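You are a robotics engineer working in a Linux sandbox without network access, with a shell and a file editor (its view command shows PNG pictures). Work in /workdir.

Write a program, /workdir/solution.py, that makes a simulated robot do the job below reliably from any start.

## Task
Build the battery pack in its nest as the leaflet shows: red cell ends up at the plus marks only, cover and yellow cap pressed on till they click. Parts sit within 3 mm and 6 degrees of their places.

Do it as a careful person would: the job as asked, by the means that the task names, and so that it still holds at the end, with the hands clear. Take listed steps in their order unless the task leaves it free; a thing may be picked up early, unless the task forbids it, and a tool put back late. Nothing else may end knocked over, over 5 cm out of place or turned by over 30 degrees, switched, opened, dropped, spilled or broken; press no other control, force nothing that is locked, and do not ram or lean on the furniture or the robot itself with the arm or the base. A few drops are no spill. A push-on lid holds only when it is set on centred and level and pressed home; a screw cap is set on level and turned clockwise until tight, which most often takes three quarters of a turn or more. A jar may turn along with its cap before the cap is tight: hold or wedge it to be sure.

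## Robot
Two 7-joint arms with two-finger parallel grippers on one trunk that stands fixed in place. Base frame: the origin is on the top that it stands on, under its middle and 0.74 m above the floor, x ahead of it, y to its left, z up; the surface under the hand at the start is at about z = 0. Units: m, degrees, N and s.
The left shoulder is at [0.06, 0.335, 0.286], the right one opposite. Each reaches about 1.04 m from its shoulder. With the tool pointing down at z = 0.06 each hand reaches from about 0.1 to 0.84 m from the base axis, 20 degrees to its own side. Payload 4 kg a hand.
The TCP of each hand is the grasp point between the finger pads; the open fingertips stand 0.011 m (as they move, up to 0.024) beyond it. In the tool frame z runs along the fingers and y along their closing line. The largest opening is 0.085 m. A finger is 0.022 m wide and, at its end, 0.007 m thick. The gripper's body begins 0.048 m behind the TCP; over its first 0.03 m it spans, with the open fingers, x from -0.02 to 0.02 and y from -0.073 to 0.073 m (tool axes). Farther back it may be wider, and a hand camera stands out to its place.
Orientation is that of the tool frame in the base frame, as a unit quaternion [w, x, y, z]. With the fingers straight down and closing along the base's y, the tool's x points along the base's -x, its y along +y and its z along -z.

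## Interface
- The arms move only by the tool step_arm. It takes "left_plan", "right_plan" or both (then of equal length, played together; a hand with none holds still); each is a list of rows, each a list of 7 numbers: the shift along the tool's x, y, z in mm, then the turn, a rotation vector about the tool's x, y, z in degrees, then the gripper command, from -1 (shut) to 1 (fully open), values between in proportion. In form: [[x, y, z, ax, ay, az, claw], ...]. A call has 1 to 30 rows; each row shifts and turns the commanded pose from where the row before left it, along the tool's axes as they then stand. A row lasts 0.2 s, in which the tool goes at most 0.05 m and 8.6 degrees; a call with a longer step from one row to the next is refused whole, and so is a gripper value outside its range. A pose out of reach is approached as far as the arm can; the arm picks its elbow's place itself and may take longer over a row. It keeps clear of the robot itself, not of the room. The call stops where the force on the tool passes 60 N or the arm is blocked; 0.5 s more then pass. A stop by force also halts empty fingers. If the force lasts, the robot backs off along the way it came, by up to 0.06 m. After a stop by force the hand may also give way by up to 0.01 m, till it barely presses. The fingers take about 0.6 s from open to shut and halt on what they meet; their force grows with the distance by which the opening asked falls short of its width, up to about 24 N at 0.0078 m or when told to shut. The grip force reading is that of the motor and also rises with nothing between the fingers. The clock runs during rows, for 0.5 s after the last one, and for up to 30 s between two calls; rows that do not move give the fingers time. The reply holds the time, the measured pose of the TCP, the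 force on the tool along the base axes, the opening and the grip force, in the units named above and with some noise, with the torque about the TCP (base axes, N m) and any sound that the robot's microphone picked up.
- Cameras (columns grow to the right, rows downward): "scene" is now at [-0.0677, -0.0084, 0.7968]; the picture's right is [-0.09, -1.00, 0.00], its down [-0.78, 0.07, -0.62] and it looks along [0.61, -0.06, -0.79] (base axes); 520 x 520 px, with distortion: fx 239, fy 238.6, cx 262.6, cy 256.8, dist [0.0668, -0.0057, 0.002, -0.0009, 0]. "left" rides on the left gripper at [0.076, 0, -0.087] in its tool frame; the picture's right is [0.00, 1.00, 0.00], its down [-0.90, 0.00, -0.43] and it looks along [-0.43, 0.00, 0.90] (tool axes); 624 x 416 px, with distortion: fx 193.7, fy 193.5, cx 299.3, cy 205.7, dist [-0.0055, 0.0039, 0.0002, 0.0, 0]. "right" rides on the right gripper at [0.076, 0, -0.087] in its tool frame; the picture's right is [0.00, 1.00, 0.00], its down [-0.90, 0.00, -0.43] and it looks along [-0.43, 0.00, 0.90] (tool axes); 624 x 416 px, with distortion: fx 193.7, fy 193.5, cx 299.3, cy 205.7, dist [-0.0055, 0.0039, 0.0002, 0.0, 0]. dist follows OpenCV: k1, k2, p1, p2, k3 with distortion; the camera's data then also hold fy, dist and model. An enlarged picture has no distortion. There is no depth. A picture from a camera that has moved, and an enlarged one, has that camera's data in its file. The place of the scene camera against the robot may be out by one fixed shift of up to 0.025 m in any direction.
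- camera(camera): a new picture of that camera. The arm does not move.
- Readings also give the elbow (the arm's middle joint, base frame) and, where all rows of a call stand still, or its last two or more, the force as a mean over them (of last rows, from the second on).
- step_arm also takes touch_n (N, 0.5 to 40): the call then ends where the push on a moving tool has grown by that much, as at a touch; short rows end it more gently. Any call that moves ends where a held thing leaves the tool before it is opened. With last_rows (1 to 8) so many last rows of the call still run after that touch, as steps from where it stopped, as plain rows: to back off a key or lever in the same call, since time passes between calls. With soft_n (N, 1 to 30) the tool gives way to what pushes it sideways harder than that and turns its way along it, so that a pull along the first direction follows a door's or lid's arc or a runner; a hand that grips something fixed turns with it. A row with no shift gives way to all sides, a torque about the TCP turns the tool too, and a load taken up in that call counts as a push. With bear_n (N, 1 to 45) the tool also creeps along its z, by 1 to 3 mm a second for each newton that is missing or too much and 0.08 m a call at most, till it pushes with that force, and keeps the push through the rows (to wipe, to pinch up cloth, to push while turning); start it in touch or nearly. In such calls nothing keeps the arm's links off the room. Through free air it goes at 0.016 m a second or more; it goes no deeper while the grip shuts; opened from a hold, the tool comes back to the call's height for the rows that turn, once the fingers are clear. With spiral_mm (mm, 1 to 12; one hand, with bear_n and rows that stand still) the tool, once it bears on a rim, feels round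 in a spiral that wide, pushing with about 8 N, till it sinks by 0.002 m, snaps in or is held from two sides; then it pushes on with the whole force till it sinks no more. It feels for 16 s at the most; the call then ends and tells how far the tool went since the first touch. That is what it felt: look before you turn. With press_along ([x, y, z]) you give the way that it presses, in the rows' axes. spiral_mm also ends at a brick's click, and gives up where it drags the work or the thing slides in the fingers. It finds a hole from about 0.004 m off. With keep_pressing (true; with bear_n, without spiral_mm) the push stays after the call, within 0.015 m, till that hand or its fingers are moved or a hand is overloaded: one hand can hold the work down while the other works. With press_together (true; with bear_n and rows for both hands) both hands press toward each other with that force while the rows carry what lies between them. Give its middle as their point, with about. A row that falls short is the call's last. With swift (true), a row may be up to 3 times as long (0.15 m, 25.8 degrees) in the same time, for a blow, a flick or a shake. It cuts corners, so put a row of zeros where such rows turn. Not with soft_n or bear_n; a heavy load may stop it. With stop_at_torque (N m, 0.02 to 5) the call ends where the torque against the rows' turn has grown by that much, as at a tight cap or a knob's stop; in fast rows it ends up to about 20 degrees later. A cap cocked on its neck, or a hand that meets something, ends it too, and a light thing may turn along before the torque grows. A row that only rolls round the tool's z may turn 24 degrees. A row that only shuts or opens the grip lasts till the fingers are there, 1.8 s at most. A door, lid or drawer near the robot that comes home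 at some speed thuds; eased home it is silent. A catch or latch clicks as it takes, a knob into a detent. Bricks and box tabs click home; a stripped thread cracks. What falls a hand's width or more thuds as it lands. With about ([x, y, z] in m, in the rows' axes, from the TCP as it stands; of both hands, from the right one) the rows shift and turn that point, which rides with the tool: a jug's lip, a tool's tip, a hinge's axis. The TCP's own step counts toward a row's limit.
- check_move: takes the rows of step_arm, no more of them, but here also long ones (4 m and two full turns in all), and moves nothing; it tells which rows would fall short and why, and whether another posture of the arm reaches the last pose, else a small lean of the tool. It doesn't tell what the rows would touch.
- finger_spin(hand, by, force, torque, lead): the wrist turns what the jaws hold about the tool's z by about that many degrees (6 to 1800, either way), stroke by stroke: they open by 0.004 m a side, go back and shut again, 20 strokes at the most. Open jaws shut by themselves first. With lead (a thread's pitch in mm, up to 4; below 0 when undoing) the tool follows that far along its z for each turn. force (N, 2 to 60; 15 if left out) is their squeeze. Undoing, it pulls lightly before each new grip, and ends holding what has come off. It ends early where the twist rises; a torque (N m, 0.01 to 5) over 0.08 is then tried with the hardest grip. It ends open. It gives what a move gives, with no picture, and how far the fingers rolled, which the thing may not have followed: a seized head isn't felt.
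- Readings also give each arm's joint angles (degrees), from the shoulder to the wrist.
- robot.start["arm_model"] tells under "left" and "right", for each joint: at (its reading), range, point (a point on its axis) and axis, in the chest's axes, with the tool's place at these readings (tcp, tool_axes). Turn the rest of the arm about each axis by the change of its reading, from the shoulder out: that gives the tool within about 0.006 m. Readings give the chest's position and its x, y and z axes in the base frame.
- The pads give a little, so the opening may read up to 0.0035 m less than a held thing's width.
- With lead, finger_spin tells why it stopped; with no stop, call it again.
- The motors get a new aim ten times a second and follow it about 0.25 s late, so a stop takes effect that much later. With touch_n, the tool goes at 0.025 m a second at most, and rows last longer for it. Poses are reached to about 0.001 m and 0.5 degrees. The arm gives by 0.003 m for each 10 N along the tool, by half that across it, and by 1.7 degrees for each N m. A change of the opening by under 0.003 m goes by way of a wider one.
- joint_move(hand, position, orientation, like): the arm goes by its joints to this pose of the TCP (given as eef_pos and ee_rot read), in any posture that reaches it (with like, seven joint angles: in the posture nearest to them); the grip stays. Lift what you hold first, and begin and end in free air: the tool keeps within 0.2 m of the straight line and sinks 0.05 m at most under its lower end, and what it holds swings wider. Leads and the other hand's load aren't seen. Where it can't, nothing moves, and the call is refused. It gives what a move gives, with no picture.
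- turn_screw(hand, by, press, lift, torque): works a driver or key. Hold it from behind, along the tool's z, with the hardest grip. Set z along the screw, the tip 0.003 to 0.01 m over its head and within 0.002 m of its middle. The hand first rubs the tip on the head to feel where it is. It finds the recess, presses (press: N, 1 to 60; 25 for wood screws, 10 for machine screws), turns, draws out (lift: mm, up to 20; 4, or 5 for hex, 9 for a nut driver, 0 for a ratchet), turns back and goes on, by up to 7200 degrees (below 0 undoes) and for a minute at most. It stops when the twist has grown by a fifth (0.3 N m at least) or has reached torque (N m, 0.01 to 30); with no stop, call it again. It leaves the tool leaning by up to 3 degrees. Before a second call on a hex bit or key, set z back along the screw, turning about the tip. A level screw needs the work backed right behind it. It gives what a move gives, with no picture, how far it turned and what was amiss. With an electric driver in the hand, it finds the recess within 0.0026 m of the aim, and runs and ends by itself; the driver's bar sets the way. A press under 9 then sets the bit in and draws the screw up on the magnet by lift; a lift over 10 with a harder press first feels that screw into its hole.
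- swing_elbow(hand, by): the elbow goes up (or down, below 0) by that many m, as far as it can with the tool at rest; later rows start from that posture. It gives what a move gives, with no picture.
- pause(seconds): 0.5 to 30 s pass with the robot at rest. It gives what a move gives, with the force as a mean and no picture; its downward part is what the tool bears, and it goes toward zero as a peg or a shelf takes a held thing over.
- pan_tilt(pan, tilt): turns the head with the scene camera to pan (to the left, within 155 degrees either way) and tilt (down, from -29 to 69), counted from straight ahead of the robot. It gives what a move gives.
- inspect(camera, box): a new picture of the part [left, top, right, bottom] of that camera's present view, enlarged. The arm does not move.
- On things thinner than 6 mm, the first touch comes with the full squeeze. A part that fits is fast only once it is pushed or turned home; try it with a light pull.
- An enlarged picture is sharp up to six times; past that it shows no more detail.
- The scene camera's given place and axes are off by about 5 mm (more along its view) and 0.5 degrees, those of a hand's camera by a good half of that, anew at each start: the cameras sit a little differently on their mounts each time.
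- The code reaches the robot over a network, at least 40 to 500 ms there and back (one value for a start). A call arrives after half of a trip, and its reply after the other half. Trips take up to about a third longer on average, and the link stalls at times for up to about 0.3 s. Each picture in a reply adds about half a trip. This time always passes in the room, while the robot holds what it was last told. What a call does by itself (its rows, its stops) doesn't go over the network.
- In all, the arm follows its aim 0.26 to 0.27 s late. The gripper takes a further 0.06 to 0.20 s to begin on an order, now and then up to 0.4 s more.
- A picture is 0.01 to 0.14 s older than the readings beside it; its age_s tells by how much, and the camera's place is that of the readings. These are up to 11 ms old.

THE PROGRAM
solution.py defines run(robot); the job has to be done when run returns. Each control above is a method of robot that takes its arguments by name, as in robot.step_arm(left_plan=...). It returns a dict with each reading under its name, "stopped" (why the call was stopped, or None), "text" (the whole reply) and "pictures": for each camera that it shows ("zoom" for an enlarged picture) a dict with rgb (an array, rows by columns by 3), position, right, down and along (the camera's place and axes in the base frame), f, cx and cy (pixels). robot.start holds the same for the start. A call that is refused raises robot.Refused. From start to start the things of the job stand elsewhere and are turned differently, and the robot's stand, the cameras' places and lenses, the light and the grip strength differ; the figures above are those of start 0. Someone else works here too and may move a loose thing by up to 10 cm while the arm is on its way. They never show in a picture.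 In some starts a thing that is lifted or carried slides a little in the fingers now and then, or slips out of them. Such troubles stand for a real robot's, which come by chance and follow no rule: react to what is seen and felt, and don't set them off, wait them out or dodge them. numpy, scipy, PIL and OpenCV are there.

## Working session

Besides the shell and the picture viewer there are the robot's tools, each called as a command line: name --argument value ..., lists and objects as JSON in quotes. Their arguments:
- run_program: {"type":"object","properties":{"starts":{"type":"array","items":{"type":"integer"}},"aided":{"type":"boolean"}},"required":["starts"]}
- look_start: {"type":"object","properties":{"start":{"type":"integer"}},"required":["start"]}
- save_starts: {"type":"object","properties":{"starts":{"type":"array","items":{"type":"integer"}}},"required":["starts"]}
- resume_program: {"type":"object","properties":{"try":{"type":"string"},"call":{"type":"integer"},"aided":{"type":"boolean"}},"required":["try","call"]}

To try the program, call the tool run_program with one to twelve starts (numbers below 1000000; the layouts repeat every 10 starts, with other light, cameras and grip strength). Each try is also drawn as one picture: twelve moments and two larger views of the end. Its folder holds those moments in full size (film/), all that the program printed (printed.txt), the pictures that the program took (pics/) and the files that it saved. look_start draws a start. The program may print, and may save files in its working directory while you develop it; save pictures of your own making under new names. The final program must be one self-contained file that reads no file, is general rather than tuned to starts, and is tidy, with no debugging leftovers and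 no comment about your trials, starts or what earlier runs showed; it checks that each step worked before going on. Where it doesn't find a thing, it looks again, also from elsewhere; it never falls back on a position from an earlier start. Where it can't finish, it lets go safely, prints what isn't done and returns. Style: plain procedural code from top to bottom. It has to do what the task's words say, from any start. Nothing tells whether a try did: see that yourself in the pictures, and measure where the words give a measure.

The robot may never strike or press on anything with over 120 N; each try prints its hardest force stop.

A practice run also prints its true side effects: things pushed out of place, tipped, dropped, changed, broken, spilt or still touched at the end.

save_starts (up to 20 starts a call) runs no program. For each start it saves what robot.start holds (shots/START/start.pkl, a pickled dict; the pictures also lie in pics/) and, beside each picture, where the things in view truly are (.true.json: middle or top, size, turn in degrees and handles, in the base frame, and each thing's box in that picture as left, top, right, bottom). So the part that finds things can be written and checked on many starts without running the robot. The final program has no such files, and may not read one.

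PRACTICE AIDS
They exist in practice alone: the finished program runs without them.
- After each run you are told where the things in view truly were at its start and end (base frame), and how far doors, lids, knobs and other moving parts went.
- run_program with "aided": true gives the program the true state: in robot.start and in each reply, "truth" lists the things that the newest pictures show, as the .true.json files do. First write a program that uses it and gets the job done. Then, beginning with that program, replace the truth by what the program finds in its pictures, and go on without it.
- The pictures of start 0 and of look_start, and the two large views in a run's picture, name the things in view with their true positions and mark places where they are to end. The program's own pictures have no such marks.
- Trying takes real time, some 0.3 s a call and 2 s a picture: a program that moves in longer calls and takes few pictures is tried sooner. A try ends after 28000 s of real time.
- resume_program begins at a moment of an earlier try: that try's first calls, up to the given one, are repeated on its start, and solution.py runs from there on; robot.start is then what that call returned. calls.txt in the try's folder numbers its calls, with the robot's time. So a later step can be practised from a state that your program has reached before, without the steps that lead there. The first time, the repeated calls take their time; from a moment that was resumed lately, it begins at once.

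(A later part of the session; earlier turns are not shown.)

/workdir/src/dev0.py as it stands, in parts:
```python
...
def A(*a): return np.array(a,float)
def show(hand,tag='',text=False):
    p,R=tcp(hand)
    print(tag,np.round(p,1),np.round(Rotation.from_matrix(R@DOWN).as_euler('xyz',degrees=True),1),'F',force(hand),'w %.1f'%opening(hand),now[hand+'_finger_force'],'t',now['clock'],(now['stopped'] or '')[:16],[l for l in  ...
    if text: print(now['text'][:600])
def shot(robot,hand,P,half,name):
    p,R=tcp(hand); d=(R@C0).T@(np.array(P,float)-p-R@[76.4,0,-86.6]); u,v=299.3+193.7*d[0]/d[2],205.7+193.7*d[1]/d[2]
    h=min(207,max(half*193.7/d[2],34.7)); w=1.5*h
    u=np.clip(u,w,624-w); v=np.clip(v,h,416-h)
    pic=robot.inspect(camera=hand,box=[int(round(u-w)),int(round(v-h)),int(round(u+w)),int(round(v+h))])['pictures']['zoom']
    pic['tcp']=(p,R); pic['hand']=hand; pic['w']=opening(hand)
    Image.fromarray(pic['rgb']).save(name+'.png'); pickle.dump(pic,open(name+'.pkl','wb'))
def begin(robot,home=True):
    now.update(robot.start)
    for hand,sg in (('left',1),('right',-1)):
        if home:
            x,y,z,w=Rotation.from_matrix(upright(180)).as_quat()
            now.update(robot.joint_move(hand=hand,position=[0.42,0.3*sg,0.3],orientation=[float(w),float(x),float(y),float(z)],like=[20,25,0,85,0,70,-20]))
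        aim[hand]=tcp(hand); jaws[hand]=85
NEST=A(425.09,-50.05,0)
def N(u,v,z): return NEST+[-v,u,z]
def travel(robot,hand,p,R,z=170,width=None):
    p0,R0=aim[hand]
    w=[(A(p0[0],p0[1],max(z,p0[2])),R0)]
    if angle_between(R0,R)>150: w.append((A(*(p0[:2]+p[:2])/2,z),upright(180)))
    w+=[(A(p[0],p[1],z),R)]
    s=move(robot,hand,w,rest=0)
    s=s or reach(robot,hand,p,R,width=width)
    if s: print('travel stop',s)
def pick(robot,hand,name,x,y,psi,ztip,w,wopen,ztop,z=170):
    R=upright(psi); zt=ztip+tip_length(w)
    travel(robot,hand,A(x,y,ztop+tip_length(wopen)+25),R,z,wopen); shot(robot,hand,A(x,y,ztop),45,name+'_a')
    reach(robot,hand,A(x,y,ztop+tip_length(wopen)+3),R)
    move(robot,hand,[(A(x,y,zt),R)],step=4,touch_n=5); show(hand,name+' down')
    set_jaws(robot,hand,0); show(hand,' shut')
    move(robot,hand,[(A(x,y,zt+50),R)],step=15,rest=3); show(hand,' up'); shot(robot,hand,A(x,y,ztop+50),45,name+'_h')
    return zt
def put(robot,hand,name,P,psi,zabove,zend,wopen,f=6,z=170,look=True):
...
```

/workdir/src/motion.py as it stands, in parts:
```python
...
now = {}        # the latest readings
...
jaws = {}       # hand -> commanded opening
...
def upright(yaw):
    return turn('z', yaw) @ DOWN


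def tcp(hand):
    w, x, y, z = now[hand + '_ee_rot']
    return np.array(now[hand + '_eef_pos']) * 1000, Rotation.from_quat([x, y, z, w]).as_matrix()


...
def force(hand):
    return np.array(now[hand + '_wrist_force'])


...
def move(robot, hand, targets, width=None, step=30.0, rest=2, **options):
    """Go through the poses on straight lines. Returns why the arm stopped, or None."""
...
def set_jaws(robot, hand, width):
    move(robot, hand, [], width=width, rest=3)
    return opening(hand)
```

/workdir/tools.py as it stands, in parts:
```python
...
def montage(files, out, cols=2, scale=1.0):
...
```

resume_program --try "011_start0" --call 207

```text
start 0: the program ran to its end; ended at 734 s after 242 calls; force stops 0; side effects: none; picture: runs/012_start0/film.png
truly, at the start (base frame, m): pack shell middle [0.387, -0.227, 0.012], turned 84.0 degrees; pack cell middle [0.462, -0.216, 0.039], turned 90.0 degrees; pack cell middle [0.462, -0.3, 0.039], turned 90.0 degrees; pack cell middle [0.462, -0.258, 0.039], turned 90.0 degrees; pack cell middle [0.462, -0.342, 0.039], turned 90.0 degrees; pack cell middle [0.462, -0.384, 0.039], turned 90.0 degrees; pack cell middle [0.508, -0.258, 0.039], turned 90.0 degrees; pack cell middle [0.508, -0.216, 0.039], turned 90.0 degrees; pack cell middle [0.508, -0.3, 0.039], turned 90.0 degrees; pack cell middle [0.508, -0.342, 0.039], turned 90.0 degrees; pack cell middle [0.508, -0.384, 0.039], turned 90.0 degrees; cell frame middle [0.355, -0.433, 0.008], turned 55.0 degrees; narrow bus plate middle [0.524, 0.086, 0.012], turned 86.0 degrees; wide bus plate middle [0.528, 0.138, 0.012], turned 86.0 degrees; wide bus plate middle [0.532, 0.198, 0.012], turned 86.0 degrees; protection board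 middle [0.4, 0.163, 0.011], turned 76.0 degrees
truly, at the end (base frame, m): pack shell middle [0.425, -0.05, 0.02], turned 90.0 degrees; pack cell middle [0.413, -0.008, 0.043], turned 90.0 degrees; pack cell middle [0.413, -0.05, 0.043], turned 90.0 degrees; pack cell middle [0.413, -0.029, 0.043], turned 90.0 degrees; pack cell middle [0.438, -0.029, 0.043], turned 90.0 degrees; pack cell middle [0.413, -0.094, 0.043], turned 90.0 degrees; pack cell middle [0.437, -0.007, 0.043], turned 89.0 degrees; pack cell middle [0.413, -0.072, 0.043], turned 91.0 degrees; pack cell middle [0.438, -0.072, 0.043], turned 90.0 degrees; pack cell middle [0.438, -0.051, 0.043], turned 90.0 degrees; pack cell middle [0.437, -0.093, 0.043], turned 90.0 degrees; cell frame middle [0.425, -0.05, 0.074], turned 90.0 degrees; narrow bus plate middle [0.425, -0.093, 0.085], turned 90.0 degrees; wide bus plate middle [0.426, -0.061, 0.085], turned 90.0 degrees; wide bus plate middle [0.426, -0.018, 0.085], turned 90.0 degrees; protection board middle [0.426, -0.05, 0.092], turned 90.0 degrees
 F [ 1.2 -0.8 -0.2] w 49.8 23.5 t 537.7  []
frame above [425.4 -49.9 104.2] [ -0.2  -0.2 -90.2] F [ 0.6 -0.7  0.1] w 49.8 23.4 t 553.9  []
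 in [425.2 -49.6  89.9] [ -0.2  -0.1 -90.2] F [ 0.1 -0.6  0.7] w 49.8 24.1 t 556.7 stopped in row 8 []
 open [425.2 -49.7  89.9] [ -0.2  -0.2 -90.2] F [-0.7  0.7  0.7] w 59.5 0.1 t 558.3  []
pn down [523.4  86.7  35.6] [ -0.1  -0.1 176.2] F [-0.6  0.5 -0.6] w 11.7 0.0 t 587.2  []
 shut [523.4  86.7  35.6] [ -0.1  -0.1 176.2] F [-0.1  1.1  0.7] w 1.5 17.6 t 589.0  []
 up [523.5  86.7  84.8] [ -0.1  -0.1 176.2] F [-0.2 -0.7 -0.3] w 1.5 16.9 t 591.2  []
pn above [424.8 -93.2 118.6] [  0.   -0.1 179.8] F [0.7 0.2 0.6] w 1.5 17.6 t 606.0  []
 in [424.7 -93.5 108.3] [  0.   -0.1 179.8] F [-0.6  0.1  0.5] w 1.5 17.7 t 608.5 stopped in row 6 []
 open [425.  -92.3 108.4] [  0.   -0.1 179.8] F [0.8 0.  0.2] w 8.0 0.0 t 609.9  []
pw1 down [526.8 137.3  35.1] [ -0.2  -0.  175.9] F [-0.1 -0.3 -0.6] w 12.0 0.1 t 625.2  []
 shut [526.9 137.2  35.2] [ -0.2  -0.  175.9] F [-0.4  0.   1.1] w 1.7 17.4 t 627.0  []
 up [527.3 137.7  85. ] [ -0.2  -0.  175.9] F [ 0.9  0.2 -0.8] w 1.7 17.2 t 629.2  []
pw1 above [425.1 -61.  118.7] [  0.1   0.1 179.9] F [-0.5 -0.5 -0.1] w 1.7 16.9 t 639.8  []
 in [425.1 -60.8 108.4] [  0.1   0.1 179.9] F [ 0.  -0.3 -0.3] w 1.7 17.4 t 642.4 stopped in row 6 []
 open [425.  -60.8 108.3] [ -0.    0.1 179.9] F [-0.6 -0.6  0.3] w 7.9 0.0 t 643.8  []
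pw2 down [530.7 197.8  34.1] [  0.1  -0.3 175.8] F [-1.1  0.7 -0.3] w 12.0 0.0 t 663.8  []
 shut [530.8 197.7  34.2] [  0.1  -0.3 175.8] F [0.  0.3 0.4] w 1.7 17.4 t 665.3  []
 up [531.1 197.8  84.6] [  0.1  -0.3 175.8] F [ 0.  -0.6  0.3] w 1.7 17.8 t 667.5  []
pw2 above [425.1 -17.8 118.9] [  -0.1    0.  -179.8] F [0.1 0.4 0.5] w 1.7 17.2 t 682.8  []
 in [424.7 -18.1 107.3] [  -0.1    0.  -179.8] F [ 0.1 -0.3  0.1] w 1.7 17.5 t 685.4 stopped in row 6 []
 open [424.7 -18.  107.3] [  -0.1    0.  -179.8] F [-0.3  0.1 -0.4] w 8.0 0.2 t 686.7  []
board down [393.7 137.6  29.2] [ 0.1  0.3 76.1] F [-0.1  0.8 -0.4] w 43.9 0.2 t 707.5  []
 shut [393.7 137.6  29.2] [-0.   0.3 76.1] F [-0.4 -0.6 -0.4] w 31.7 23.6 t 709.3  []
 up [393.9 137.2  78.8] [ 0.1  0.3 76.1] F [ 0.9 -0.6 -1.3] w 31.7 24.0 t 711.5  []
board above [425.8 -75.7 127.2] [-0.4 -0.2 90.1] F [-0.8  0.3 -0.8] w 31.7 23.9 t 726.9  []
 in [425.7 -75.8 111. ] [-0.4 -0.2 90.1] F [-0.4 -0.2  0.9] w 31.7 23.6 t 730.0 stopped in row 8 []
 open [425.7 -75.8 111. ] [-0.4 -0.2 90.1] F [-0.4  0.1  0.1] w 42.0 0.1 t 731.6  []
```

```bash
cd /workdir; grep -A3 -E "cell[69] above|frame down" runs/012_start0/printed.txt | cut -c1-150; tail -1 runs/012_start0/calls.txt; python -c "
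from tools import *
d='runs/012_start0/'
montage([d+n+'.png' for n in ('cell9_c','frame_h','frame_b','frame_c','pn_a','pn_h','pw1_b','pw2_c','board_b','board_c')],'tmp/m.png',2,0.9)
"
```

```text
cell6 above [412.7 -29.3 114.4] [  -0.2   -0.3 -180. ] F [ 0.6 -0.1 -0.2] w 18.4 24.1 t 390.5  []
 in [412.7 -29.6 101.8] [  0.2  -0.3 180. ] F [0.2 1.2 0. ] w 18.4 23.5 t 392.8  []
 open [412.7 -29.5 101.6] [  0.2  -0.3 180. ] F [-0.4  0.2 -0.1] w 24.1 0.0 t 394.8  []
cell7 down [ 461.4 -341.8   84.2] [   0.     0.  -179.9] F [0.3 0.6 0.4] w 27.9 0.2 t 412.4  []
--
cell9 above [437.4 -71.7 114.4] [  0.   -0.1 179.9] F [ 0.  -0.4 -0.4] w 18.5 24.2 t 509.0  []
 in [437.3 -72.  102.2] [  0.    0.  179.9] F [ 1.2  0.  -0.5] w 18.5 24.0 t 511.7  []
 open [437.4 -72.  102.4] [  0.    0.  179.9] F [-0.2  0.2  0.3] w 24.0 0.1 t 513.2  []
frame down [ 355.8 -432.9   24.1] [  -0.2   -0.1 -124.6] F [-0.2  0.1 -0.1] w 61.9 0.1 t 533.7  []
 shut [ 355.3 -432.8   24. ] [  -0.1    0.1 -124.6] F [ 0.2  0.2 -0.8] w 49.8 23.6 t 535.5  []
 up [ 355.2 -433.4   73.8] [   0.     0.  -124.6] F [ 1.2 -0.8 -0.2] w 49.8 23.5 t 537.7  []
frame above [425.4 -49.9 104.2] [ -0.2  -0.2 -90.2] F [ 0.6 -0.7  0.1] w 49.8 23.4 t 553.9  []
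449 733.6 s inspect
```

View /workdir/tmp/m.png

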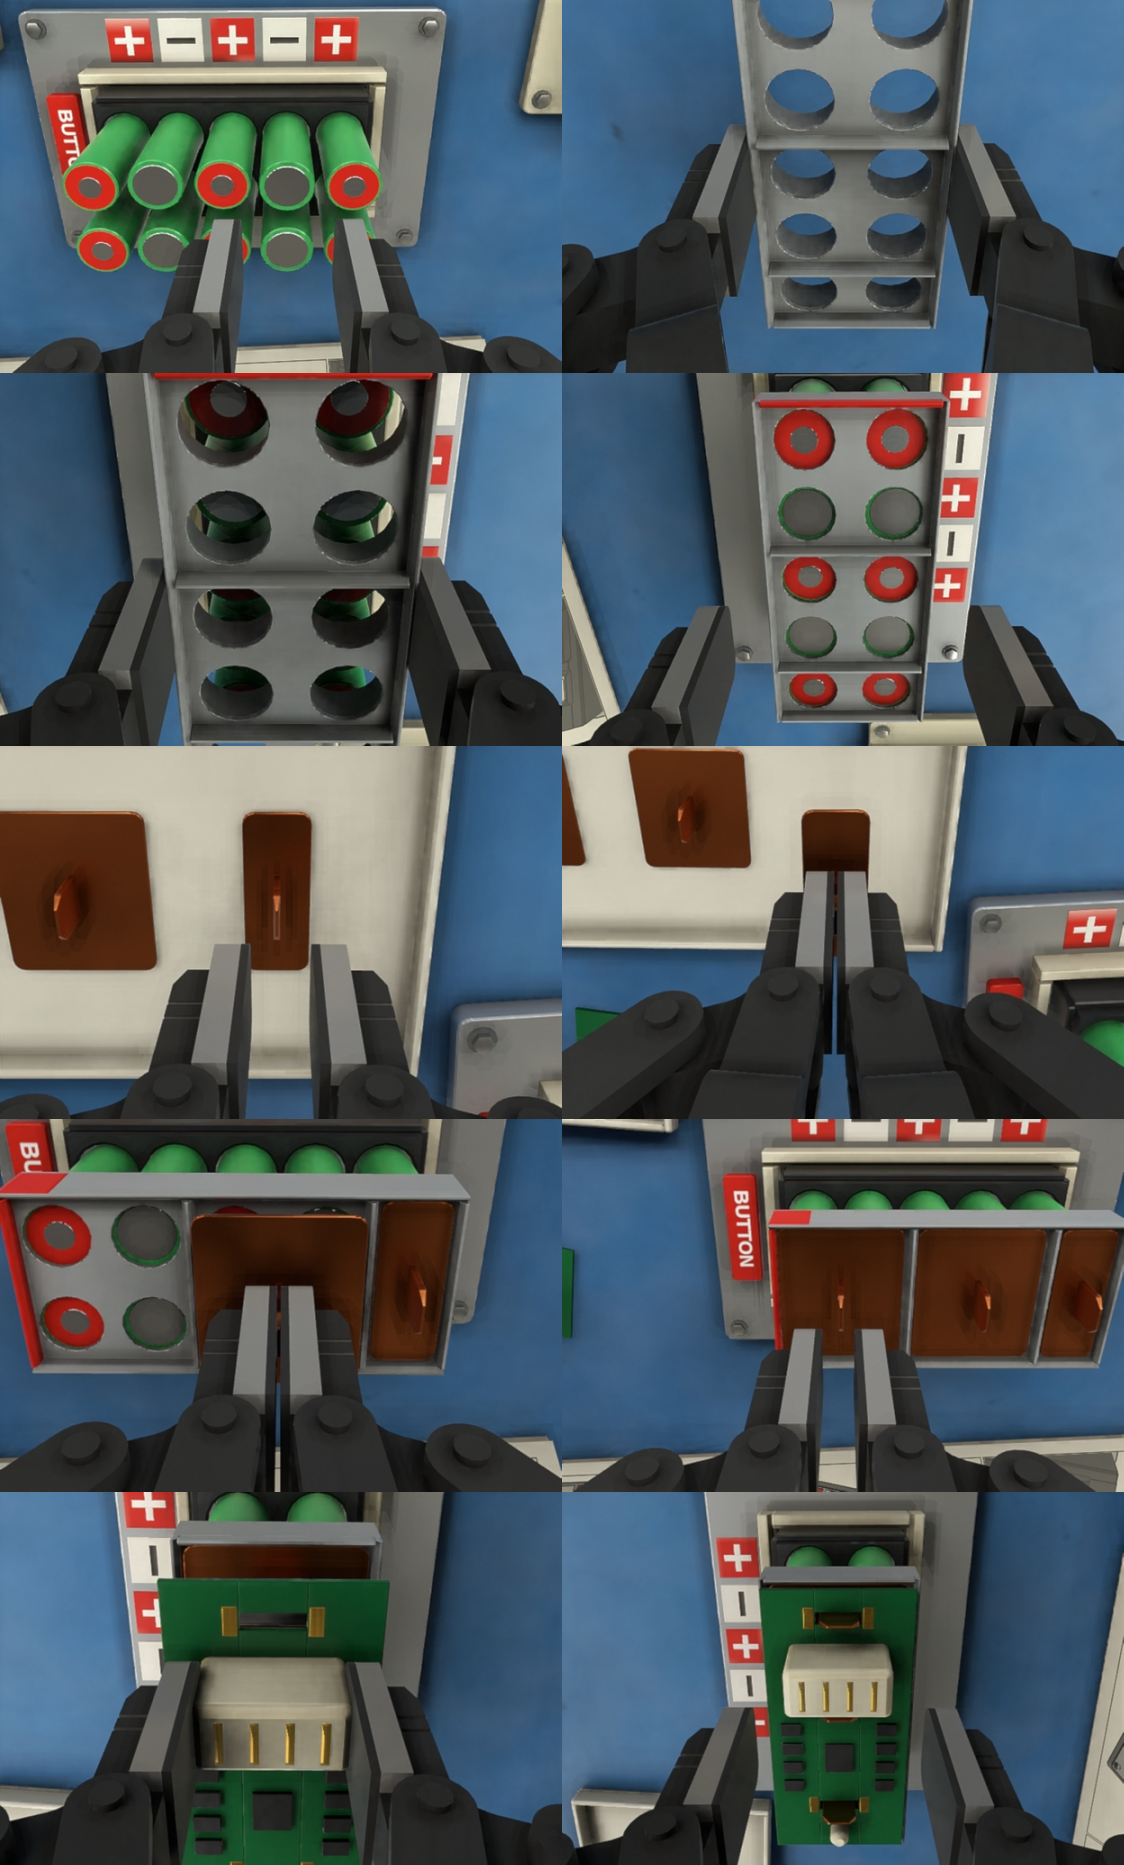

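```bash
cd /workdir; cat > src/t3.py <<'EOF'
def press(robot,h,P,psi,z0,name,zend,fs=(3,10,20,30,40)):
    R=upright(psi)
    travel(robot,h,A(P[0],P[1],z0+24.3+8),R,220,0)
    for f in fs:
        move(robot,h,[(A(P[0],P[1],zend),R)],step=1.5,touch_n=f); show(h,name+' press %d'%f)
        print([l for l in now['text'].split('\n') if not l.startswith(('left','right','clock','chest','head','stopped'))])
        if 'click' in now['text']: break
    move(robot,h,[(A(P[0],P[1],z0+24.3+30),R)]); shot(robot,h,A(P[0],P[1],z0-20),70,name+'_p')
def run(robot):
    begin(robot,False); h='left'; jaws[h]=42
    a=np.radians(85.7)
    zt=pick(robot,h,'spring',535.85+4*np.cos(a),248.8+4*np.sin(a),85.7,8,10.4,20,16)
    put(robot,h,'spring',N(47,0,0),90,zt+95,zt+74,18,f=3)
    zt=pick(robot,h,'button',538.8,290,85.7,11,26,38,21)
    put(robot,h,'button',N(43,0,0),90,zt+97,zt+74,34,f=3)
    travel(robot,h,N(43,-20,175),upright(180),175,85); shot(robot,h,N(43,0,95),30,'button_s')
    zt=pick(robot,h,'cover',392.4,316.2,85.1,45,55.6,70,75,200)
    put(robot,h,'cover',N(0,0,0),90,zt+115,zt+20,68,f=8,z=200)
    travel(robot,h,N(0,-60,175),upright(180),200,85); shot(robot,h,N(0,0,50),60,'cover_s')
    press(robot,h,N(8,0,0),180,105,'cover',100)
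    travel(robot,h,N(0,-60,175),upright(180),200,85); shot(robot,h,N(0,0,50),60,'cover_s2')
    travel(robot,h,A(420,300,200),upright(180),200)
    h='right'
    zt=pick(robot,h,'cap',560.8,-456.05,251.4,4,44.6,56,12.3)
    put(robot,h,'cap',N(-26,0,0),270,zt+112,zt+88,54,f=6)
    press(robot,h,N(-26,0,0),270,115,'cap',112)
EOF
cat src/motion.py src/dev0.py src/t3.py > solution.py
```

```text
(no output)
```

resume_program --try "012_start0" --call 449

```text
start 0: the program ran to its end; ended at 995 s after 154 calls; force stops 0; side effects: none; picture: runs/013_start0/film.png
truly, at the start (base frame, m): pack shell middle [0.387, -0.227, 0.012], turned 84.0 degrees; pack cell middle [0.462, -0.216, 0.039], turned 90.0 degrees; pack cell middle [0.462, -0.3, 0.039], turned 90.0 degrees; pack cell middle [0.462, -0.258, 0.039], turned 90.0 degrees; pack cell middle [0.462, -0.342, 0.039], turned 90.0 degrees; pack cell middle [0.462, -0.384, 0.039], turned 90.0 degrees; pack cell middle [0.508, -0.258, 0.039], turned 90.0 degrees; pack cell middle [0.508, -0.216, 0.039], turned 90.0 degrees; pack cell middle [0.508, -0.3, 0.039], turned 90.0 degrees; pack cell middle [0.508, -0.342, 0.039], turned 90.0 degrees; pack cell middle [0.508, -0.384, 0.039], turned 90.0 degrees; cell frame middle [0.355, -0.433, 0.008], turned 55.0 degrees; narrow bus plate middle [0.524, 0.086, 0.012], turned 86.0 degrees; wide bus plate middle [0.528, 0.138, 0.012], turned 86.0 degrees; wide bus plate middle [0.532, 0.198, 0.012], turned 86.0 degrees; protection board middle [0.4, 0.163, 0.011], turned 76.0 degrees
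truly, at the end (base frame, m): pack shell middle [0.426, -0.05, 0.02], turned 90.0 degrees; pack cell middle [0.413, -0.007, 0.043], turned 90.0 degrees; pack cell middle [0.413, -0.049, 0.043], turned 90.0 degrees; pack cell middle [0.413, -0.028, 0.043], turned 90.0 degrees; pack cell middle [0.413, -0.093, 0.043], turned 90.0 degrees; pack cell middle [0.438, -0.007, 0.043], turned 89.0 degrees; pack cell middle [0.413, -0.071, 0.043], turned 91.0 degrees; pack cell middle [0.438, -0.05, 0.043], turned 90.0 degrees; pack cell middle [0.438, -0.093, 0.043], turned 90.0 degrees; cell frame middle [0.426, -0.05, 0.074], turned 90.0 degrees; narrow bus plate middle [0.426, -0.093, 0.085], turned 90.0 degrees; wide bus plate middle [0.426, -0.06, 0.085], turned 90.0 degrees; wide bus plate middle [0.426, -0.017, 0.085], turned 90.0 degrees; protection board middle [0.426, -0.049, 0.092], turned 90.0 degrees; latch spring middle [0.426, -0.007, 0.089], turned 89.0 degrees; release key middle [0.426, -0.006, 0.096], turned 90.0 degrees
132.4] [-0.  -0.2 90.1] F [-0.4 -0.2  0.4] w 25.9 24.0 t 814.1  []
 in [425.3  -7.3 117.9] [-0.  -0.2 90.1] F [0.3 0.1 1. ] w 25.9 24.1 t 816.8 stopped in row 7 []
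 open [425.3  -7.3 117.8] [-0.  -0.2 90.1] F [0.8 0.5 0.3] w 33.8 0.0 t 818.4  []
cover down [392.1 316.2  65.5] [-0.3  0.2 85.1] F [ 1.2 -0.1  0.3] w 70.5 0.1 t 846.2  []
 shut [392.5 316.2  65.7] [-0.3  0.2 85.1] F [-0.1 -1.2 -0.4] w 56.1 23.4 t 848.0  []
 up [391.7 316.3 115.1] [-0.3  0.2 85.1] F [-0.8 -0.9 -0.3] w 56.1 24.1 t 850.2  []
cover above [425.1 -50.2 179.5] [ 0.2  0.2 90.3] F [-0.3  0.  -0.7] w 56.1 24.4 t 866.0  []
 in [425.4 -50.7  93.8] [-0.1  0.2 90.2] F [0.2 0.3 0.5] w 56.1 23.7 t 874.8 stopped in row 3 []
 open [425.4 -50.7  93.7] [-0.1  0.2 90.2] F [ 0.4  0.4 -0.2] w 68.0 0.0 t 876.6  []
cover press 3 [424.9 -41.8 122.2] [ -0.2   0.1 180. ] F [-0.4 -0.3  0.5] w 0.2 13.7 t 900.6 stopped in row 1 []
[]
cover press 10 [425.  -41.8 122.2] [ -0.2   0.  180. ] F [-0.4  0.3  1.1] w 0.2 14.2 t 902.5 stopped in row 6 []
[]
cover press 20 [425.  -41.6 122.2] [  0.3   0.  180. ] F [0.  1.2 2.3] w 0.2 14.5 t 905.2 stopped in row 1 []
[]
cover press 30 [425.4 -41.6 122.2] [ -0.1   0.1 180. ] F [-0.4  1.6  2.6] w 0.2 13.9 t 908.6 stopped in row 1 []
[]
cover press 40 [425.4 -41.8 121.9] [   0.     0.3 -179.9] F [-8.4 11.  39.7] w 0.2 13.3 t 912.8  []
[]
cap down [ 560.2 -455.8   26.3] [   0.     0.  -108.6] F [-0.4  0.  -0.3] w 55.6 0.0 t 943.5  []
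 shut [ 560.5 -455.9   26.2] [   0.1   -0.1 -108.6] F [0.8 0.3 0. ] w 44.8 23.9 t 945.1  []
 up [ 559.7 -456.    75.6] [   0.1   -0.1 -108.6] F [-0.2 -0.3  0.2] w 44.8 24.1 t 947.3  []
cap above [425.  -76.3 138. ] [  0.    0.2 -89.6] F [0.6 0.4 0.6] w 44.8 24.3 t 963.4  []
 in [425.4 -76.4 125.5] [ -0.2   0.  -89.6] F [ 0.1 -0.4  0.8] w 44.8 24.2 t 966.2 stopped in row 8 []
 open [425.4 -76.4 125.5] [ -0.2   0.  -89.6] F [-0.4  0.  -0.3] w 54.2 0.1 t 968.0  []
cap press 3 [424.8 -76.1 135.7] [  0.1   0.1 -90.2] F [-0.5  0.   0.4] w 0.0 13.7 t 980.6 stopped in row 1 []
[]
cap press 10 [425.3 -75.5 134.7] [  0.1   0.1 -90.2] F [-0.6 -0.4  0.1] w 0.0 15.5 t 982.7 stopped in row 6 []
['heard: snap']
cap press 20 [425.7 -75.5 134.3] [  0.1   0.1 -90.2] F [-1.   0.3  2.1] w 0.0 14.1 t 985.3 stopped in row 9 []
[]
cap press 30 [425.1 -75.8 134.2] [  0.    0.  -89.8] F [-0.5 -0.2  2.6] w 0.0 14.2 t 988.5 stopped in row 1 []
[]
cap press 40 [425.5 -75.7 134.2] [  0.6  -0.  -89.7] F [-1.1 -0.4  3.3] w 0.0 14.0 t 992.5 stopped in row 1 []
['heard: pop']
```

```bash
cd /workdir; head -12 runs/013_start0/printed.txt | cut -c1-150; python -c "
from tools import *
d='runs/013_start0/'
montage([d+n+'.png' for n in ('spring_h','spring_c','button_h','button_s','cover_b','cover_s','cover_s2','cap_b','cap_c','cap_p')],'tmp/m.png',2,0.9)
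"
```

```text
spring down [536.5 252.6  33.2] [ 0.1 -0.1 85.5] F [-0.2 -0.6  0.2] w 20.1 0.1 t 751.4  []
 shut [536.6 252.6  33.3] [ 0.1 -0.1 85.5] F [0.4 0.8 0.7] w 10.6 23.4 t 753.2  []
 up [536.6 252.5  83.1] [ 0.1 -0.1 85.5] F [-0.4  0.2 -0.4] w 10.6 23.5 t 755.4  []
spring above [425.1  -2.2 127.6] [-0.2 -0.  89.8] F [ 0.6 -0.2 -0.6] w 10.6 23.6 t 770.5  []
 in [425.4  -3.2 111. ] [-0.2 -0.  89.8] F [0.4 0.5 0.9] w 10.6 23.1 t 773.5 stopped in row 8 []
 open [425.5  -3.2 111. ] [-0.2  0.  90.3] F [ 0.  -0.5  0. ] w 17.5 0.0 t 775.1  []
button down [538.3 290.3  35.2] [ 0.2  0.3 85.9] F [-0.6 -0.1 -0.1] w 37.7 0.0 t 794.7  []
 shut [538.4 290.3  35.2] [ 0.2  0.3 85.9] F [-0.5 -0.1 -0.1] w 25.9 23.7 t 796.3  []
 up [538.5 290.8  85.5] [ 0.2  0.3 85.9] F [ 0.5  0.5 -0.7] w 25.9 23.6 t 798.5  []
button above [425.1  -7.4 132.4] [-0.  -0.2 90.1] F [-0.4 -0.2  0.4] w 25.9 24.0 t 814.1  []
 in [425.3  -7.3 117.9] [-0.  -0.2 90.1] F [0.3 0.1 1. ] w 25.9 24.1 t 816.8 stopped in row 7 []
 open [425.3  -7.3 117.8] [-0.  -0.2 90.1] F [0.8 0.5 0.3] w 33.8 0.0 t 818.4  []
```

View /workdir/tmp/m.png

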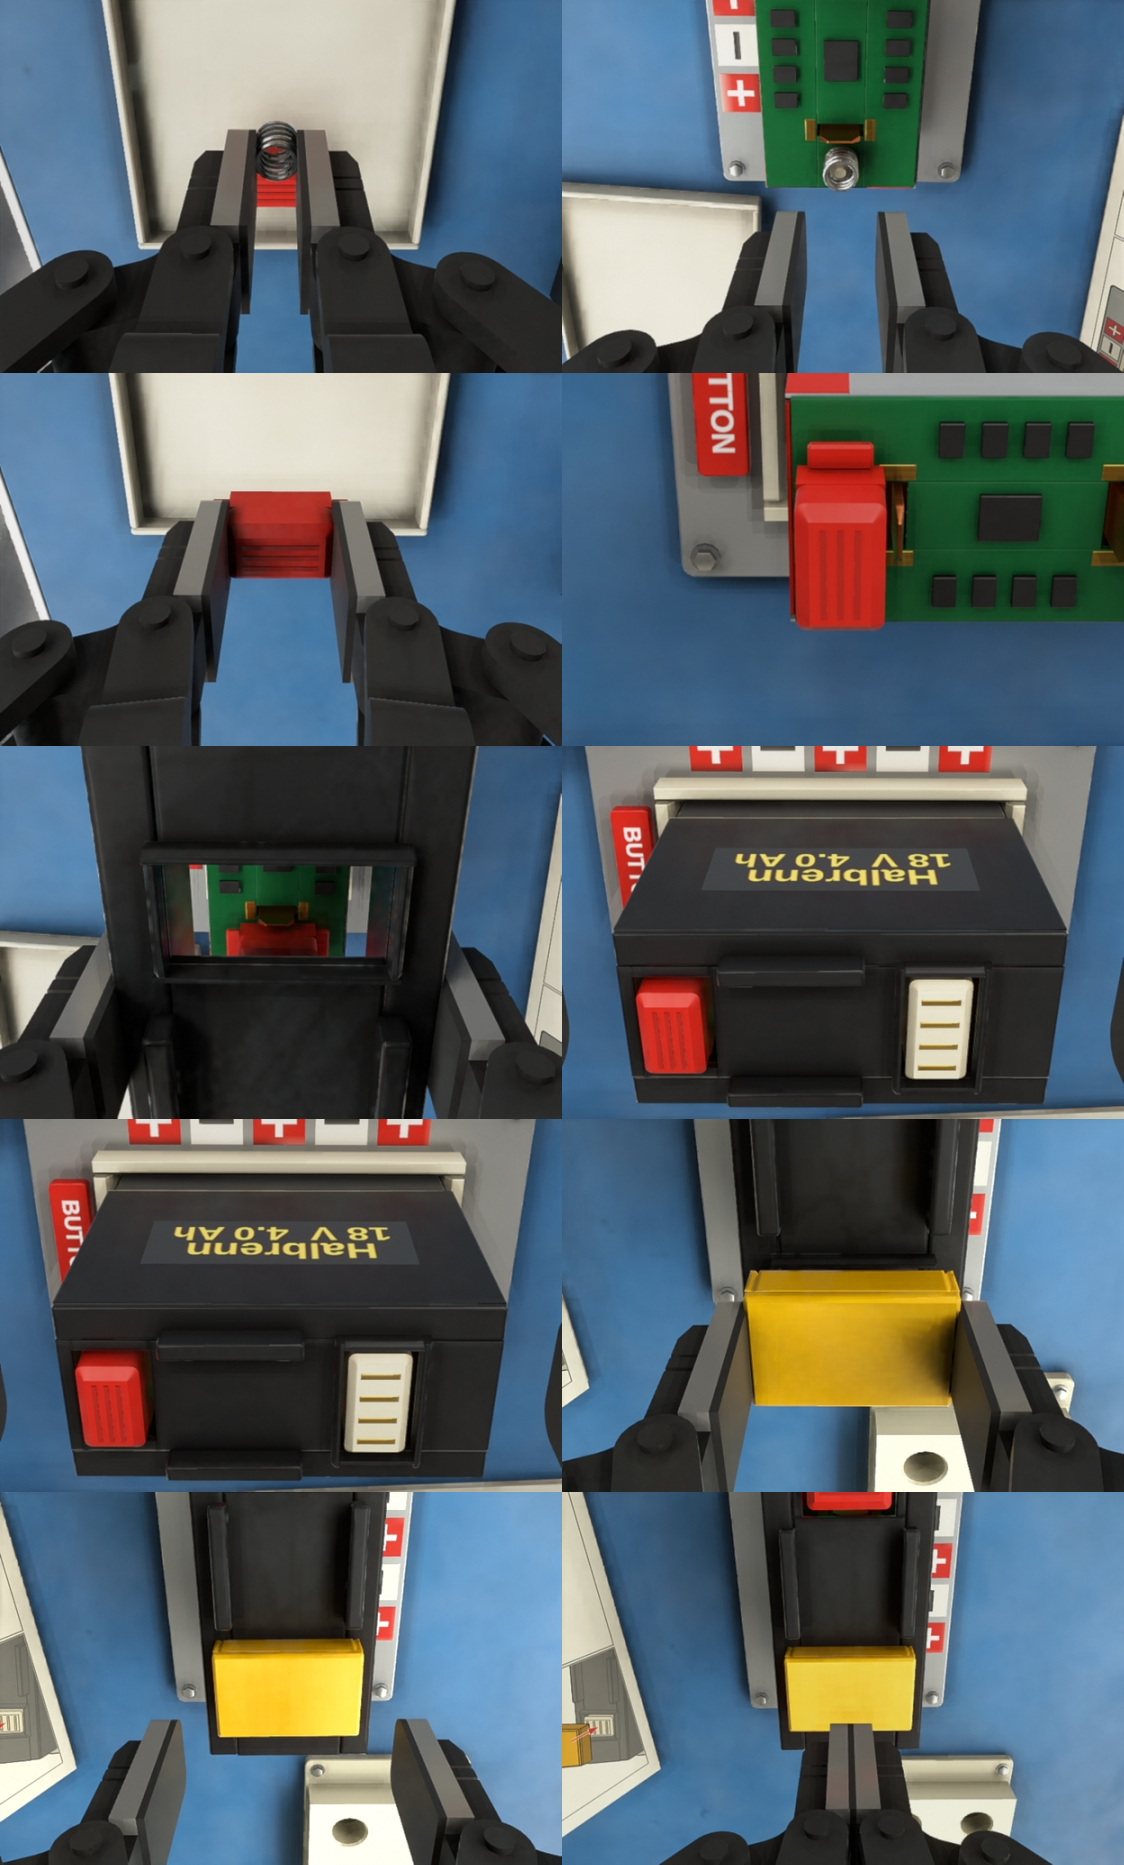

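```bash
cd /workdir; python - <<'EOF'
s=open('src/dev0.py').read()
s=s.replace("[l for l in now['text'].split('\\n') if 'sound' in l.lower() or 'click' in l.lower()]","''")
s=s.replace("def begin(robot,home=True):\n","""def begin(robot,home=True):
    f=robot.step_arm
    def g(**k):
        r=f(**k)
        for l in r['text'].split('\\n'):
            if not l.startswith(('left','right','clock','chest','head ','stopped','truth')): print('   >>',r['clock'],l[:200],[q for q in r if not q.startswith(('left','right'))] if 'heard' in l else '')
        return r
    robot.step_arm=g
""")
open('src/dev0.py','w').write(s)
EOF
awk '$2>=860 && $2<=878' runs/013_start0/calls.txt | tr '\n' ';'
cat > src/t4.py <<'EOF'
def tr(robot,h):
    r=robot.camera(camera=h); print([(t['name'][:12],t['centre'],t['tilt']) for t in r.get('truth',[]) if 'cell' not in t['name'] and 'plate' not in t['name']])
def run(robot):
    begin(robot,False); h='left'; jaws[h]=0; R=upright(90)
    move(robot,h,[(N(0,0,110),R)],step=3,touch_n=4); show(h,'c0')
    for z in np.arange(104,92,-1.0):
        move(robot,h,[(N(0,0,z),R)],step=1,rest=4); show(h,'c %.0f'%z)
    set_jaws(robot,h,68); move(robot,h,[(N(0,0,200),R)])
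    travel(robot,h,A(420,300,200),upright(180),200)
    h='right'
    zt=pick(robot,h,'cap',560.8,-456.05,251.4,4,44.6,56,12.3)
    put(robot,h,'cap',N(-26,0,0),270,zt+112,zt+102,None,f=6,look=False); R=upright(270)
    for z in np.arange(127,119,-1.0):
        move(robot,h,[(N(-26,0,z),R)],step=1,rest=4); show(h,'k %.0f'%z)
    set_jaws(robot,h,54); move(robot,h,[(N(-26,0,160),R)]); tr(robot,h)
EOF
cat src/motion.py src/dev0.py src/t4.py > solution.py
```

```text
528 860.5 s step_arm;529 861.9 s step_arm;530 863.2 s step_arm;531 864.6 s step_arm;532 866.0 s step_arm;533 866.4 s inspect;534 873.4 s step_arm;535 874.8 s step_arm;536 876.6 s step_arm;
```

resume_program --try "013_start0" --call 533 --aided true

```text
start 0: the program ran to its end; ended at 965 s after 54 calls; force stops 0; side effects: none; picture: runs/014_start0/film.png
truly, at the start (base frame, m): pack shell middle [0.387, -0.227, 0.012], turned 84.0 degrees; pack cell middle [0.462, -0.216, 0.039], turned 90.0 degrees; pack cell middle [0.462, -0.3, 0.039], turned 90.0 degrees; pack cell middle [0.462, -0.258, 0.039], turned 90.0 degrees; pack cell middle [0.462, -0.342, 0.039], turned 90.0 degrees; pack cell middle [0.462, -0.384, 0.039], turned 90.0 degrees; pack cell middle [0.508, -0.258, 0.039], turned 90.0 degrees; pack cell middle [0.508, -0.216, 0.039], turned 90.0 degrees; pack cell middle [0.508, -0.3, 0.039], turned 90.0 degrees; pack cell middle [0.508, -0.342, 0.039], turned 90.0 degrees; pack cell middle [0.508, -0.384, 0.039], turned 90.0 degrees; cell frame middle [0.355, -0.433, 0.008], turned 55.0 degrees; narrow bus plate middle [0.524, 0.086, 0.012], turned 86.0 degrees; wide bus plate middle [0.528, 0.138, 0.012], turned 86.0 degrees; wide bus plate middle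 [0.532, 0.198, 0.012], turned 86.0 degrees; protection board middle [0.4, 0.163, 0.011], turned 76.0 degrees
truly, at the end (base frame, m): pack shell middle [0.426, -0.05, 0.02], turned 90.0 degrees; pack cell middle [0.413, -0.093, 0.043], turned 90.0 degrees; pack cell middle [0.438, -0.093, 0.043], turned 90.0 degrees; cell frame middle [0.426, -0.05, 0.074], turned 90.0 degrees; narrow bus plate middle [0.426, -0.093, 0.085], turned 90.0 degrees; wide bus plate middle [0.426, -0.06, 0.085], turned 90.0 degrees; wide bus plate middle [0.426, -0.017, 0.085], turned 90.0 degrees; protection board middle [0.426, -0.049, 0.092], turned 90.0 degrees; release key middle [0.426, -0.006, 0.096], turned 90.0 degrees; pack cover middle [0.426, -0.05, 0.067], turned 90.0 degrees; terminal cap middle [0.426, -0.076, 0.106], turned 91.0 degrees; link tray middle [0.531, 0.185, 0.006], turned 86.0 degrees; leaflet middle [0.195, 0.02, 0.133], turned 93.0 degrees
] F [-0.3  0.2 -1. ] w 56.1 23.7 t 875.3  
c 103 [426.  -49.5 103.2] [ 0.2 -0.3 89.8] F [-0.1  0.  -0.6] w 56.1 23.2 t 877.1  
c 102 [426.  -49.6 102.7] [ 0.2 -0.3 89.8] F [ 0.5  0.6 -1. ] w 56.1 23.8 t 879.1  
c 101 [426.2 -49.7 101.5] [ 0.2 -0.3 89.8] F [-0.5 -0.6  0. ] w 56.1 23.5 t 880.9  
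c 100 [426.  -49.7 100.1] [ 0.2 -0.3 89.8] F [ 0.1 -0.1 -1.1] w 56.1 23.6 t 882.8  
c 99 [426.  -49.7  98.9] [ 0.2 -0.3 89.8] F [ 0.3 -1.  -0.6] w 56.1 23.5 t 884.5  
c 98 [426.  -49.7  99. ] [ 0.2 -0.3 89.8] F [-0.7  0.2 -0.3] w 56.1 23.6 t 886.3  
c 97 [425.8 -49.7  97.2] [ 0.2 -0.3 89.8] F [-0.2  0.8 -0.6] w 56.1 24.3 t 888.1  
c 96 [425.8 -49.9  96.9] [ 0.2 -0.3 89.8] F [-0.2 -0.3 -0.7] w 56.1 24.0 t 889.9  
c 95 [425.8 -50.   95.5] [ 0.2 -0.3 89.8] F [-0.1  0.2 -0.5] w 56.1 23.3 t 891.7  
c 94 [425.8 -50.   94.9] [ 0.1 -0.2 89.8] F [-0.4  0.4  0.8] w 56.1 23.8 t 893.5  
c 93 [425.8 -49.9  94.5] [ 0.1 -0.2 89.8] F [ 0.1 -0.2  2.1] w 56.1 23.5 t 895.2  
cap down [ 560.8 -455.4   25.7] [  -0.    -0.4 -108.6] F [ 1.1 -0.3  0.3] w 55.4 0.1 t 923.9  
 shut [ 561.  -455.4   25.8] [  -0.    -0.4 -108.6] F [-0.3  0.7 -0.1] w 44.9 23.3 t 925.8  
 up [ 561.  -455.3   75.9] [  -0.    -0.4 -108.6] F [-0.3  0.5 -0.3] w 44.9 24.2 t 928.0  
cap above [425.2 -76.1 138.5] [  0.3  -0.  -89.6] F [ 0.9  0.2 -0.5] w 44.9 24.2 t 944.0  
 in [425.3 -76.  128.2] [  0.3  -0.  -89.6] F [-0.7 -1.1  0.6] w 44.9 23.5 t 946.1  
k 127 [425.5 -76.2 127.5] [  0.3  -0.  -89.6] F [-0.1  0.5  0.1] w 44.9 23.9 t 947.8  
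k 126 [425.4 -76.2 126.2] [  0.3  -0.  -89.6] F [ 0.4 -0.8  0.9] w 44.9 23.7 t 949.7  
k 125 [425.4 -76.1 125.9] [  0.3  -0.  -89.6] F [ 1.  -0.4  2. ] w 44.9 24.5 t 951.4  
k 124 [425.4 -76.2 125.7] [  0.3  -0.  -89.6] F [-0.5 -0.5  2.3] w 44.9 23.7 t 953.2  
   >> 955.1 heard: snap ['stopped', 'text', 'clock', 'chest position', 'chest axes', 'head pan, tilt', 'heard', 'truth', 'pictures']
k 123 [425.5 -76.  124.9] [  0.3  -0.  -89.6] F [-1.2  0.3  4.3] w 44.9 23.8 t 955.1  
k 122 [425.6 -75.8 124.8] [  0.3  -0.  -89.6] F [-0.7  0.   6.2] w 44.9 23.2 t 956.9  
k 121 [425.7 -76.  124.8] [  0.2   0.1 -89.6] F [0.2 1.8 6.7] w 44.9 23.9 t 958.7  
k 120 [425.8 -76.1 124.6] [  0.4   0.1 -89.6] F [-0.9  0.7  8.8] w 44.9 24.1 t 960.5  
[('pack shell', [0.426, -0.05, 0.02], 0), ('protection b', [0.426, -0.049, 0.092], 0), ('release key', [0.426, -0.006, 0.096], 0), ('pack cover', [0.426, -0.05, 0.067], 0), ('terminal cap', [0.426, -0.076, 0.106], 0), ('link tray', [0.531, 0.185, 0.006], 0)]
```

```bash
cd /workdir; sed -i "s/,\[q for q in r if not q.startswith(('left','right'))\] if 'heard' in l else '')/,repr(r.get('heard')))/" src/dev0.py
cat > src/t4.py <<'EOF'
def tr(robot,h):
    r=robot.camera(camera=h); print([(t['name'][:12],t['centre'],t['size'],t['tilt']) for t in r.get('truth',[]) if t['name'] in('pack cover','terminal cap','release key','latch spring','pack shell')])
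def sh(h,tag): print(tag,np.round(tcp(h)[0][2],1),force(h),end=' | ')
def run(robot):
    begin(robot,False); h='left'; jaws[h]=0; R=upright(90)
    move(robot,h,[(N(0,0,96),R)],step=3,touch_n=4); show(h,'c0')
    for z in np.arange(94,86,-1.0):
        move(robot,h,[(N(0,0,z),R)],step=1,rest=4); sh(h,'c%.0f'%z)
    move(robot,h,[(N(0,0,94),R)]); set_jaws(robot,h,68); move(robot,h,[(N(0,0,170),R)]); tr(robot,h)
    travel(robot,h,N(8,0,126),upright(180),170,0); R=upright(180)
    for z in np.arange(122,106,-2.0):
        move(robot,h,[(N(8,0,z),R)],step=1,rest=4); sh(h,'p%.0f'%z)
    move(robot,h,[(N(8,0,170),R)]); tr(robot,h)
    travel(robot,h,A(420,300,200),upright(180),200)
    h='right'
    zt=pick(robot,h,'cap',560.8,-456.05,251.4,4,44.6,56,12.3)
    put(robot,h,'cap',N(-26,0,0),270,zt+112,zt+101,None,f=6,look=False); R=upright(270)
    set_jaws(robot,h,54); move(robot,h,[(N(-26,0,160),R)]); tr(robot,h)
    travel(robot,h,N(-26,0,139),R,160,0)
    for z in np.arange(136,116,-1.5):
        move(robot,h,[(N(-26,0,z),R)],step=1,rest=4); sh(h,'k%.0f'%z)
    move(robot,h,[(N(-26,0,170),R)]); tr(robot,h)
EOF
cat src/motion.py src/dev0.py src/t4.py > solution.py
```

```text
(no output)
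```

resume_program --try "013_start0" --call 533 --aided true

```text
start 0: the program ran to its end; ended at 1007 s after 77 calls; force stops 0; side effects: none; picture: runs/015_start0/film.png
truly, at the start (base frame, m): pack shell middle [0.387, -0.227, 0.012], turned 84.0 degrees; pack cell middle [0.462, -0.216, 0.039], turned 90.0 degrees; pack cell middle [0.462, -0.3, 0.039], turned 90.0 degrees; pack cell middle [0.462, -0.258, 0.039], turned 90.0 degrees; pack cell middle [0.462, -0.342, 0.039], turned 90.0 degrees; pack cell middle [0.462, -0.384, 0.039], turned 90.0 degrees; pack cell middle [0.508, -0.258, 0.039], turned 90.0 degrees; pack cell middle [0.508, -0.216, 0.039], turned 90.0 degrees; pack cell middle [0.508, -0.3, 0.039], turned 90.0 degrees; pack cell middle [0.508, -0.342, 0.039], turned 90.0 degrees; pack cell middle [0.508, -0.384, 0.039], turned 90.0 degrees; cell frame middle [0.355, -0.433, 0.008], turned 55.0 degrees; narrow bus plate middle [0.524, 0.086, 0.012], turned 86.0 degrees; wide bus plate middle [0.528, 0.138, 0.012], turned 86.0 degrees; wide bus plate middle [0.532, 0.198, 0.012], turned 86.0 degrees; protection board middle [0.4, 0.163, 0.011], turned 76.0 degrees
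truly, at the end (base frame, m): pack shell middle [0.426, -0.049, 0.02], turned 90.0 degrees; wide bus plate middle [0.426, -0.017, 0.085], turned 90.0 degrees; protection board middle [0.426, -0.049, 0.092], turned 90.0 degrees; release key middle [0.426, -0.006, 0.096], turned 90.0 degrees; pack cover middle [0.426, -0.05, 0.067], turned 90.0 degrees; terminal cap middle [0.425, -0.076, 0.105], turned 90.0 degrees; link tray middle [0.531, 0.185, 0.006], turned 86.0 degrees; leaflet middle [0.195, 0.02, 0.133], turned 93.0 degrees
c0 [425.  -49.6  96.1] [ 0.1 -0.2 89.8] F [ 1.  -0.9 -0.7] w 56.0 23.6 t 873.3  
c94 95.0 [-0.4  0.4  1. ] | c93 94.9 [ 0.4 -0.2  2. ] | c92 94.5 [-0.4 -0.7  4. ] |    >> 881.5 heard: snap 'snap'
c91 93.6 [-0.9 -1.1  3.1] | c90 93.6 [-0.3  0.1  6.4] | c89 93.6 [-1.2  1.7  7.8] | c88 93.5 [-1.9  0.4 10.3] | c87 93.5 [-0.3  0.3 11.3] | [('pack shell', [0.425, -0.049, 0.02], [0.113, 0.056, 0.024], 0), ('release key', [0.425, -0.006, 0.096], [0.016, 0.036, 0.018], 0)]
p122 122.5 [ 0.4  0.1 -0.1] | p120 122.3 [-1.   0.   3.8] | p118 122.3 [1.  0.9 6.4] | p116 122.2 [-0.9  3.1 10. ] | p114 122.1 [-1.7  1.3 13.9] | p112 122.1 [-2.9  2.  17.7] | p110 122.0 [-2.7  3.6 19.1] | p108 121.9 [-2.8  4.2 23.2] | [('pack shell', [0.426, -0.05, 0.02], [0.113, 0.056, 0.024], 0), ('release key', [0.426, -0.007, 0.096], [0.016, 0.036, 0.018], 0)]
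cap down [ 561.3 -456.1   25.7] [  -0.1    0.5 -108.6] F [ 0.2  0.6 -0.4] w 55.5 0.0 t 943.8  
 shut [ 561.3 -456.1   25.8] [  -0.1    0.5 -108.6] F [-0.7 -0.5 -0.1] w 44.7 23.9 t 945.4  
 up [ 560.7 -456.    75.8] [  -0.1    0.5 -108.6] F [-0.4  0.3 -0.5] w 44.7 24.4 t 947.6  
cap above [425.2 -76.7 138.2] [  0.    0.  -90.3] F [ 0.3 -0.1  0.7] w 44.7 24.0 t 963.8  
 in [424.9 -76.6 127. ] [  0.    0.  -90.3] F [0.9 1.3 0. ] w 44.7 23.9 t 965.8  
[('pack shell', [0.426, -0.05, 0.02], [0.113, 0.056, 0.024], 0), ('release key', [0.426, -0.007, 0.096], [0.016, 0.036, 0.018], 0), ('pack cover', [0.426, -0.05, 0.067], [0.113, 0.056, 0.078], 0), ('terminal cap', [0.426, -0.076, 0.106], [0.029, 0.045, 0.012], 0)]
k136 135.7 [ 0.2 -0.5  0.7] | k134 135.6 [0.4 0.3 2.2] | k133 135.3 [-1.5 -0.1  5.6] | k132 135.0 [-0.8 -0.3  9.2] |    >> 986.8 heard: snap 'snap'
k130 134.3 [-1.  -0.1 10.6] | k128 134.2 [-2.3 -1.8 12.4] | k127 134.2 [-2.4 -0.3 13.6] | k126 134.1 [-3.7 -2.1 18.5] | k124 134.0 [-3.  -1.7 19.6] | k122 134.0 [-3.8 -2.9 22.2] | k121 133.7 [-4.7 -3.5 26.2] | k120 133.7 [-4.8 -3.5 28.3] | k118 133.7 [-5.6 -3.3 32.5] |    >> 1004.8 heard: pop 'pop'
k116 133.4 [-5.6 -3.5 33.3] | [('pack shell', [0.426, -0.049, 0.02], [0.113, 0.056, 0.024], 0), ('release key', [0.426, -0.006, 0.096], [0.016, 0.036, 0.018], 0), ('pack cover', [0.426, -0.05, 0.067], [0.113, 0.056, 0.078], 0), ('terminal cap', [0.425, -0.076, 0.105], [0.029, 0.045, 0.012], 0)]
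```

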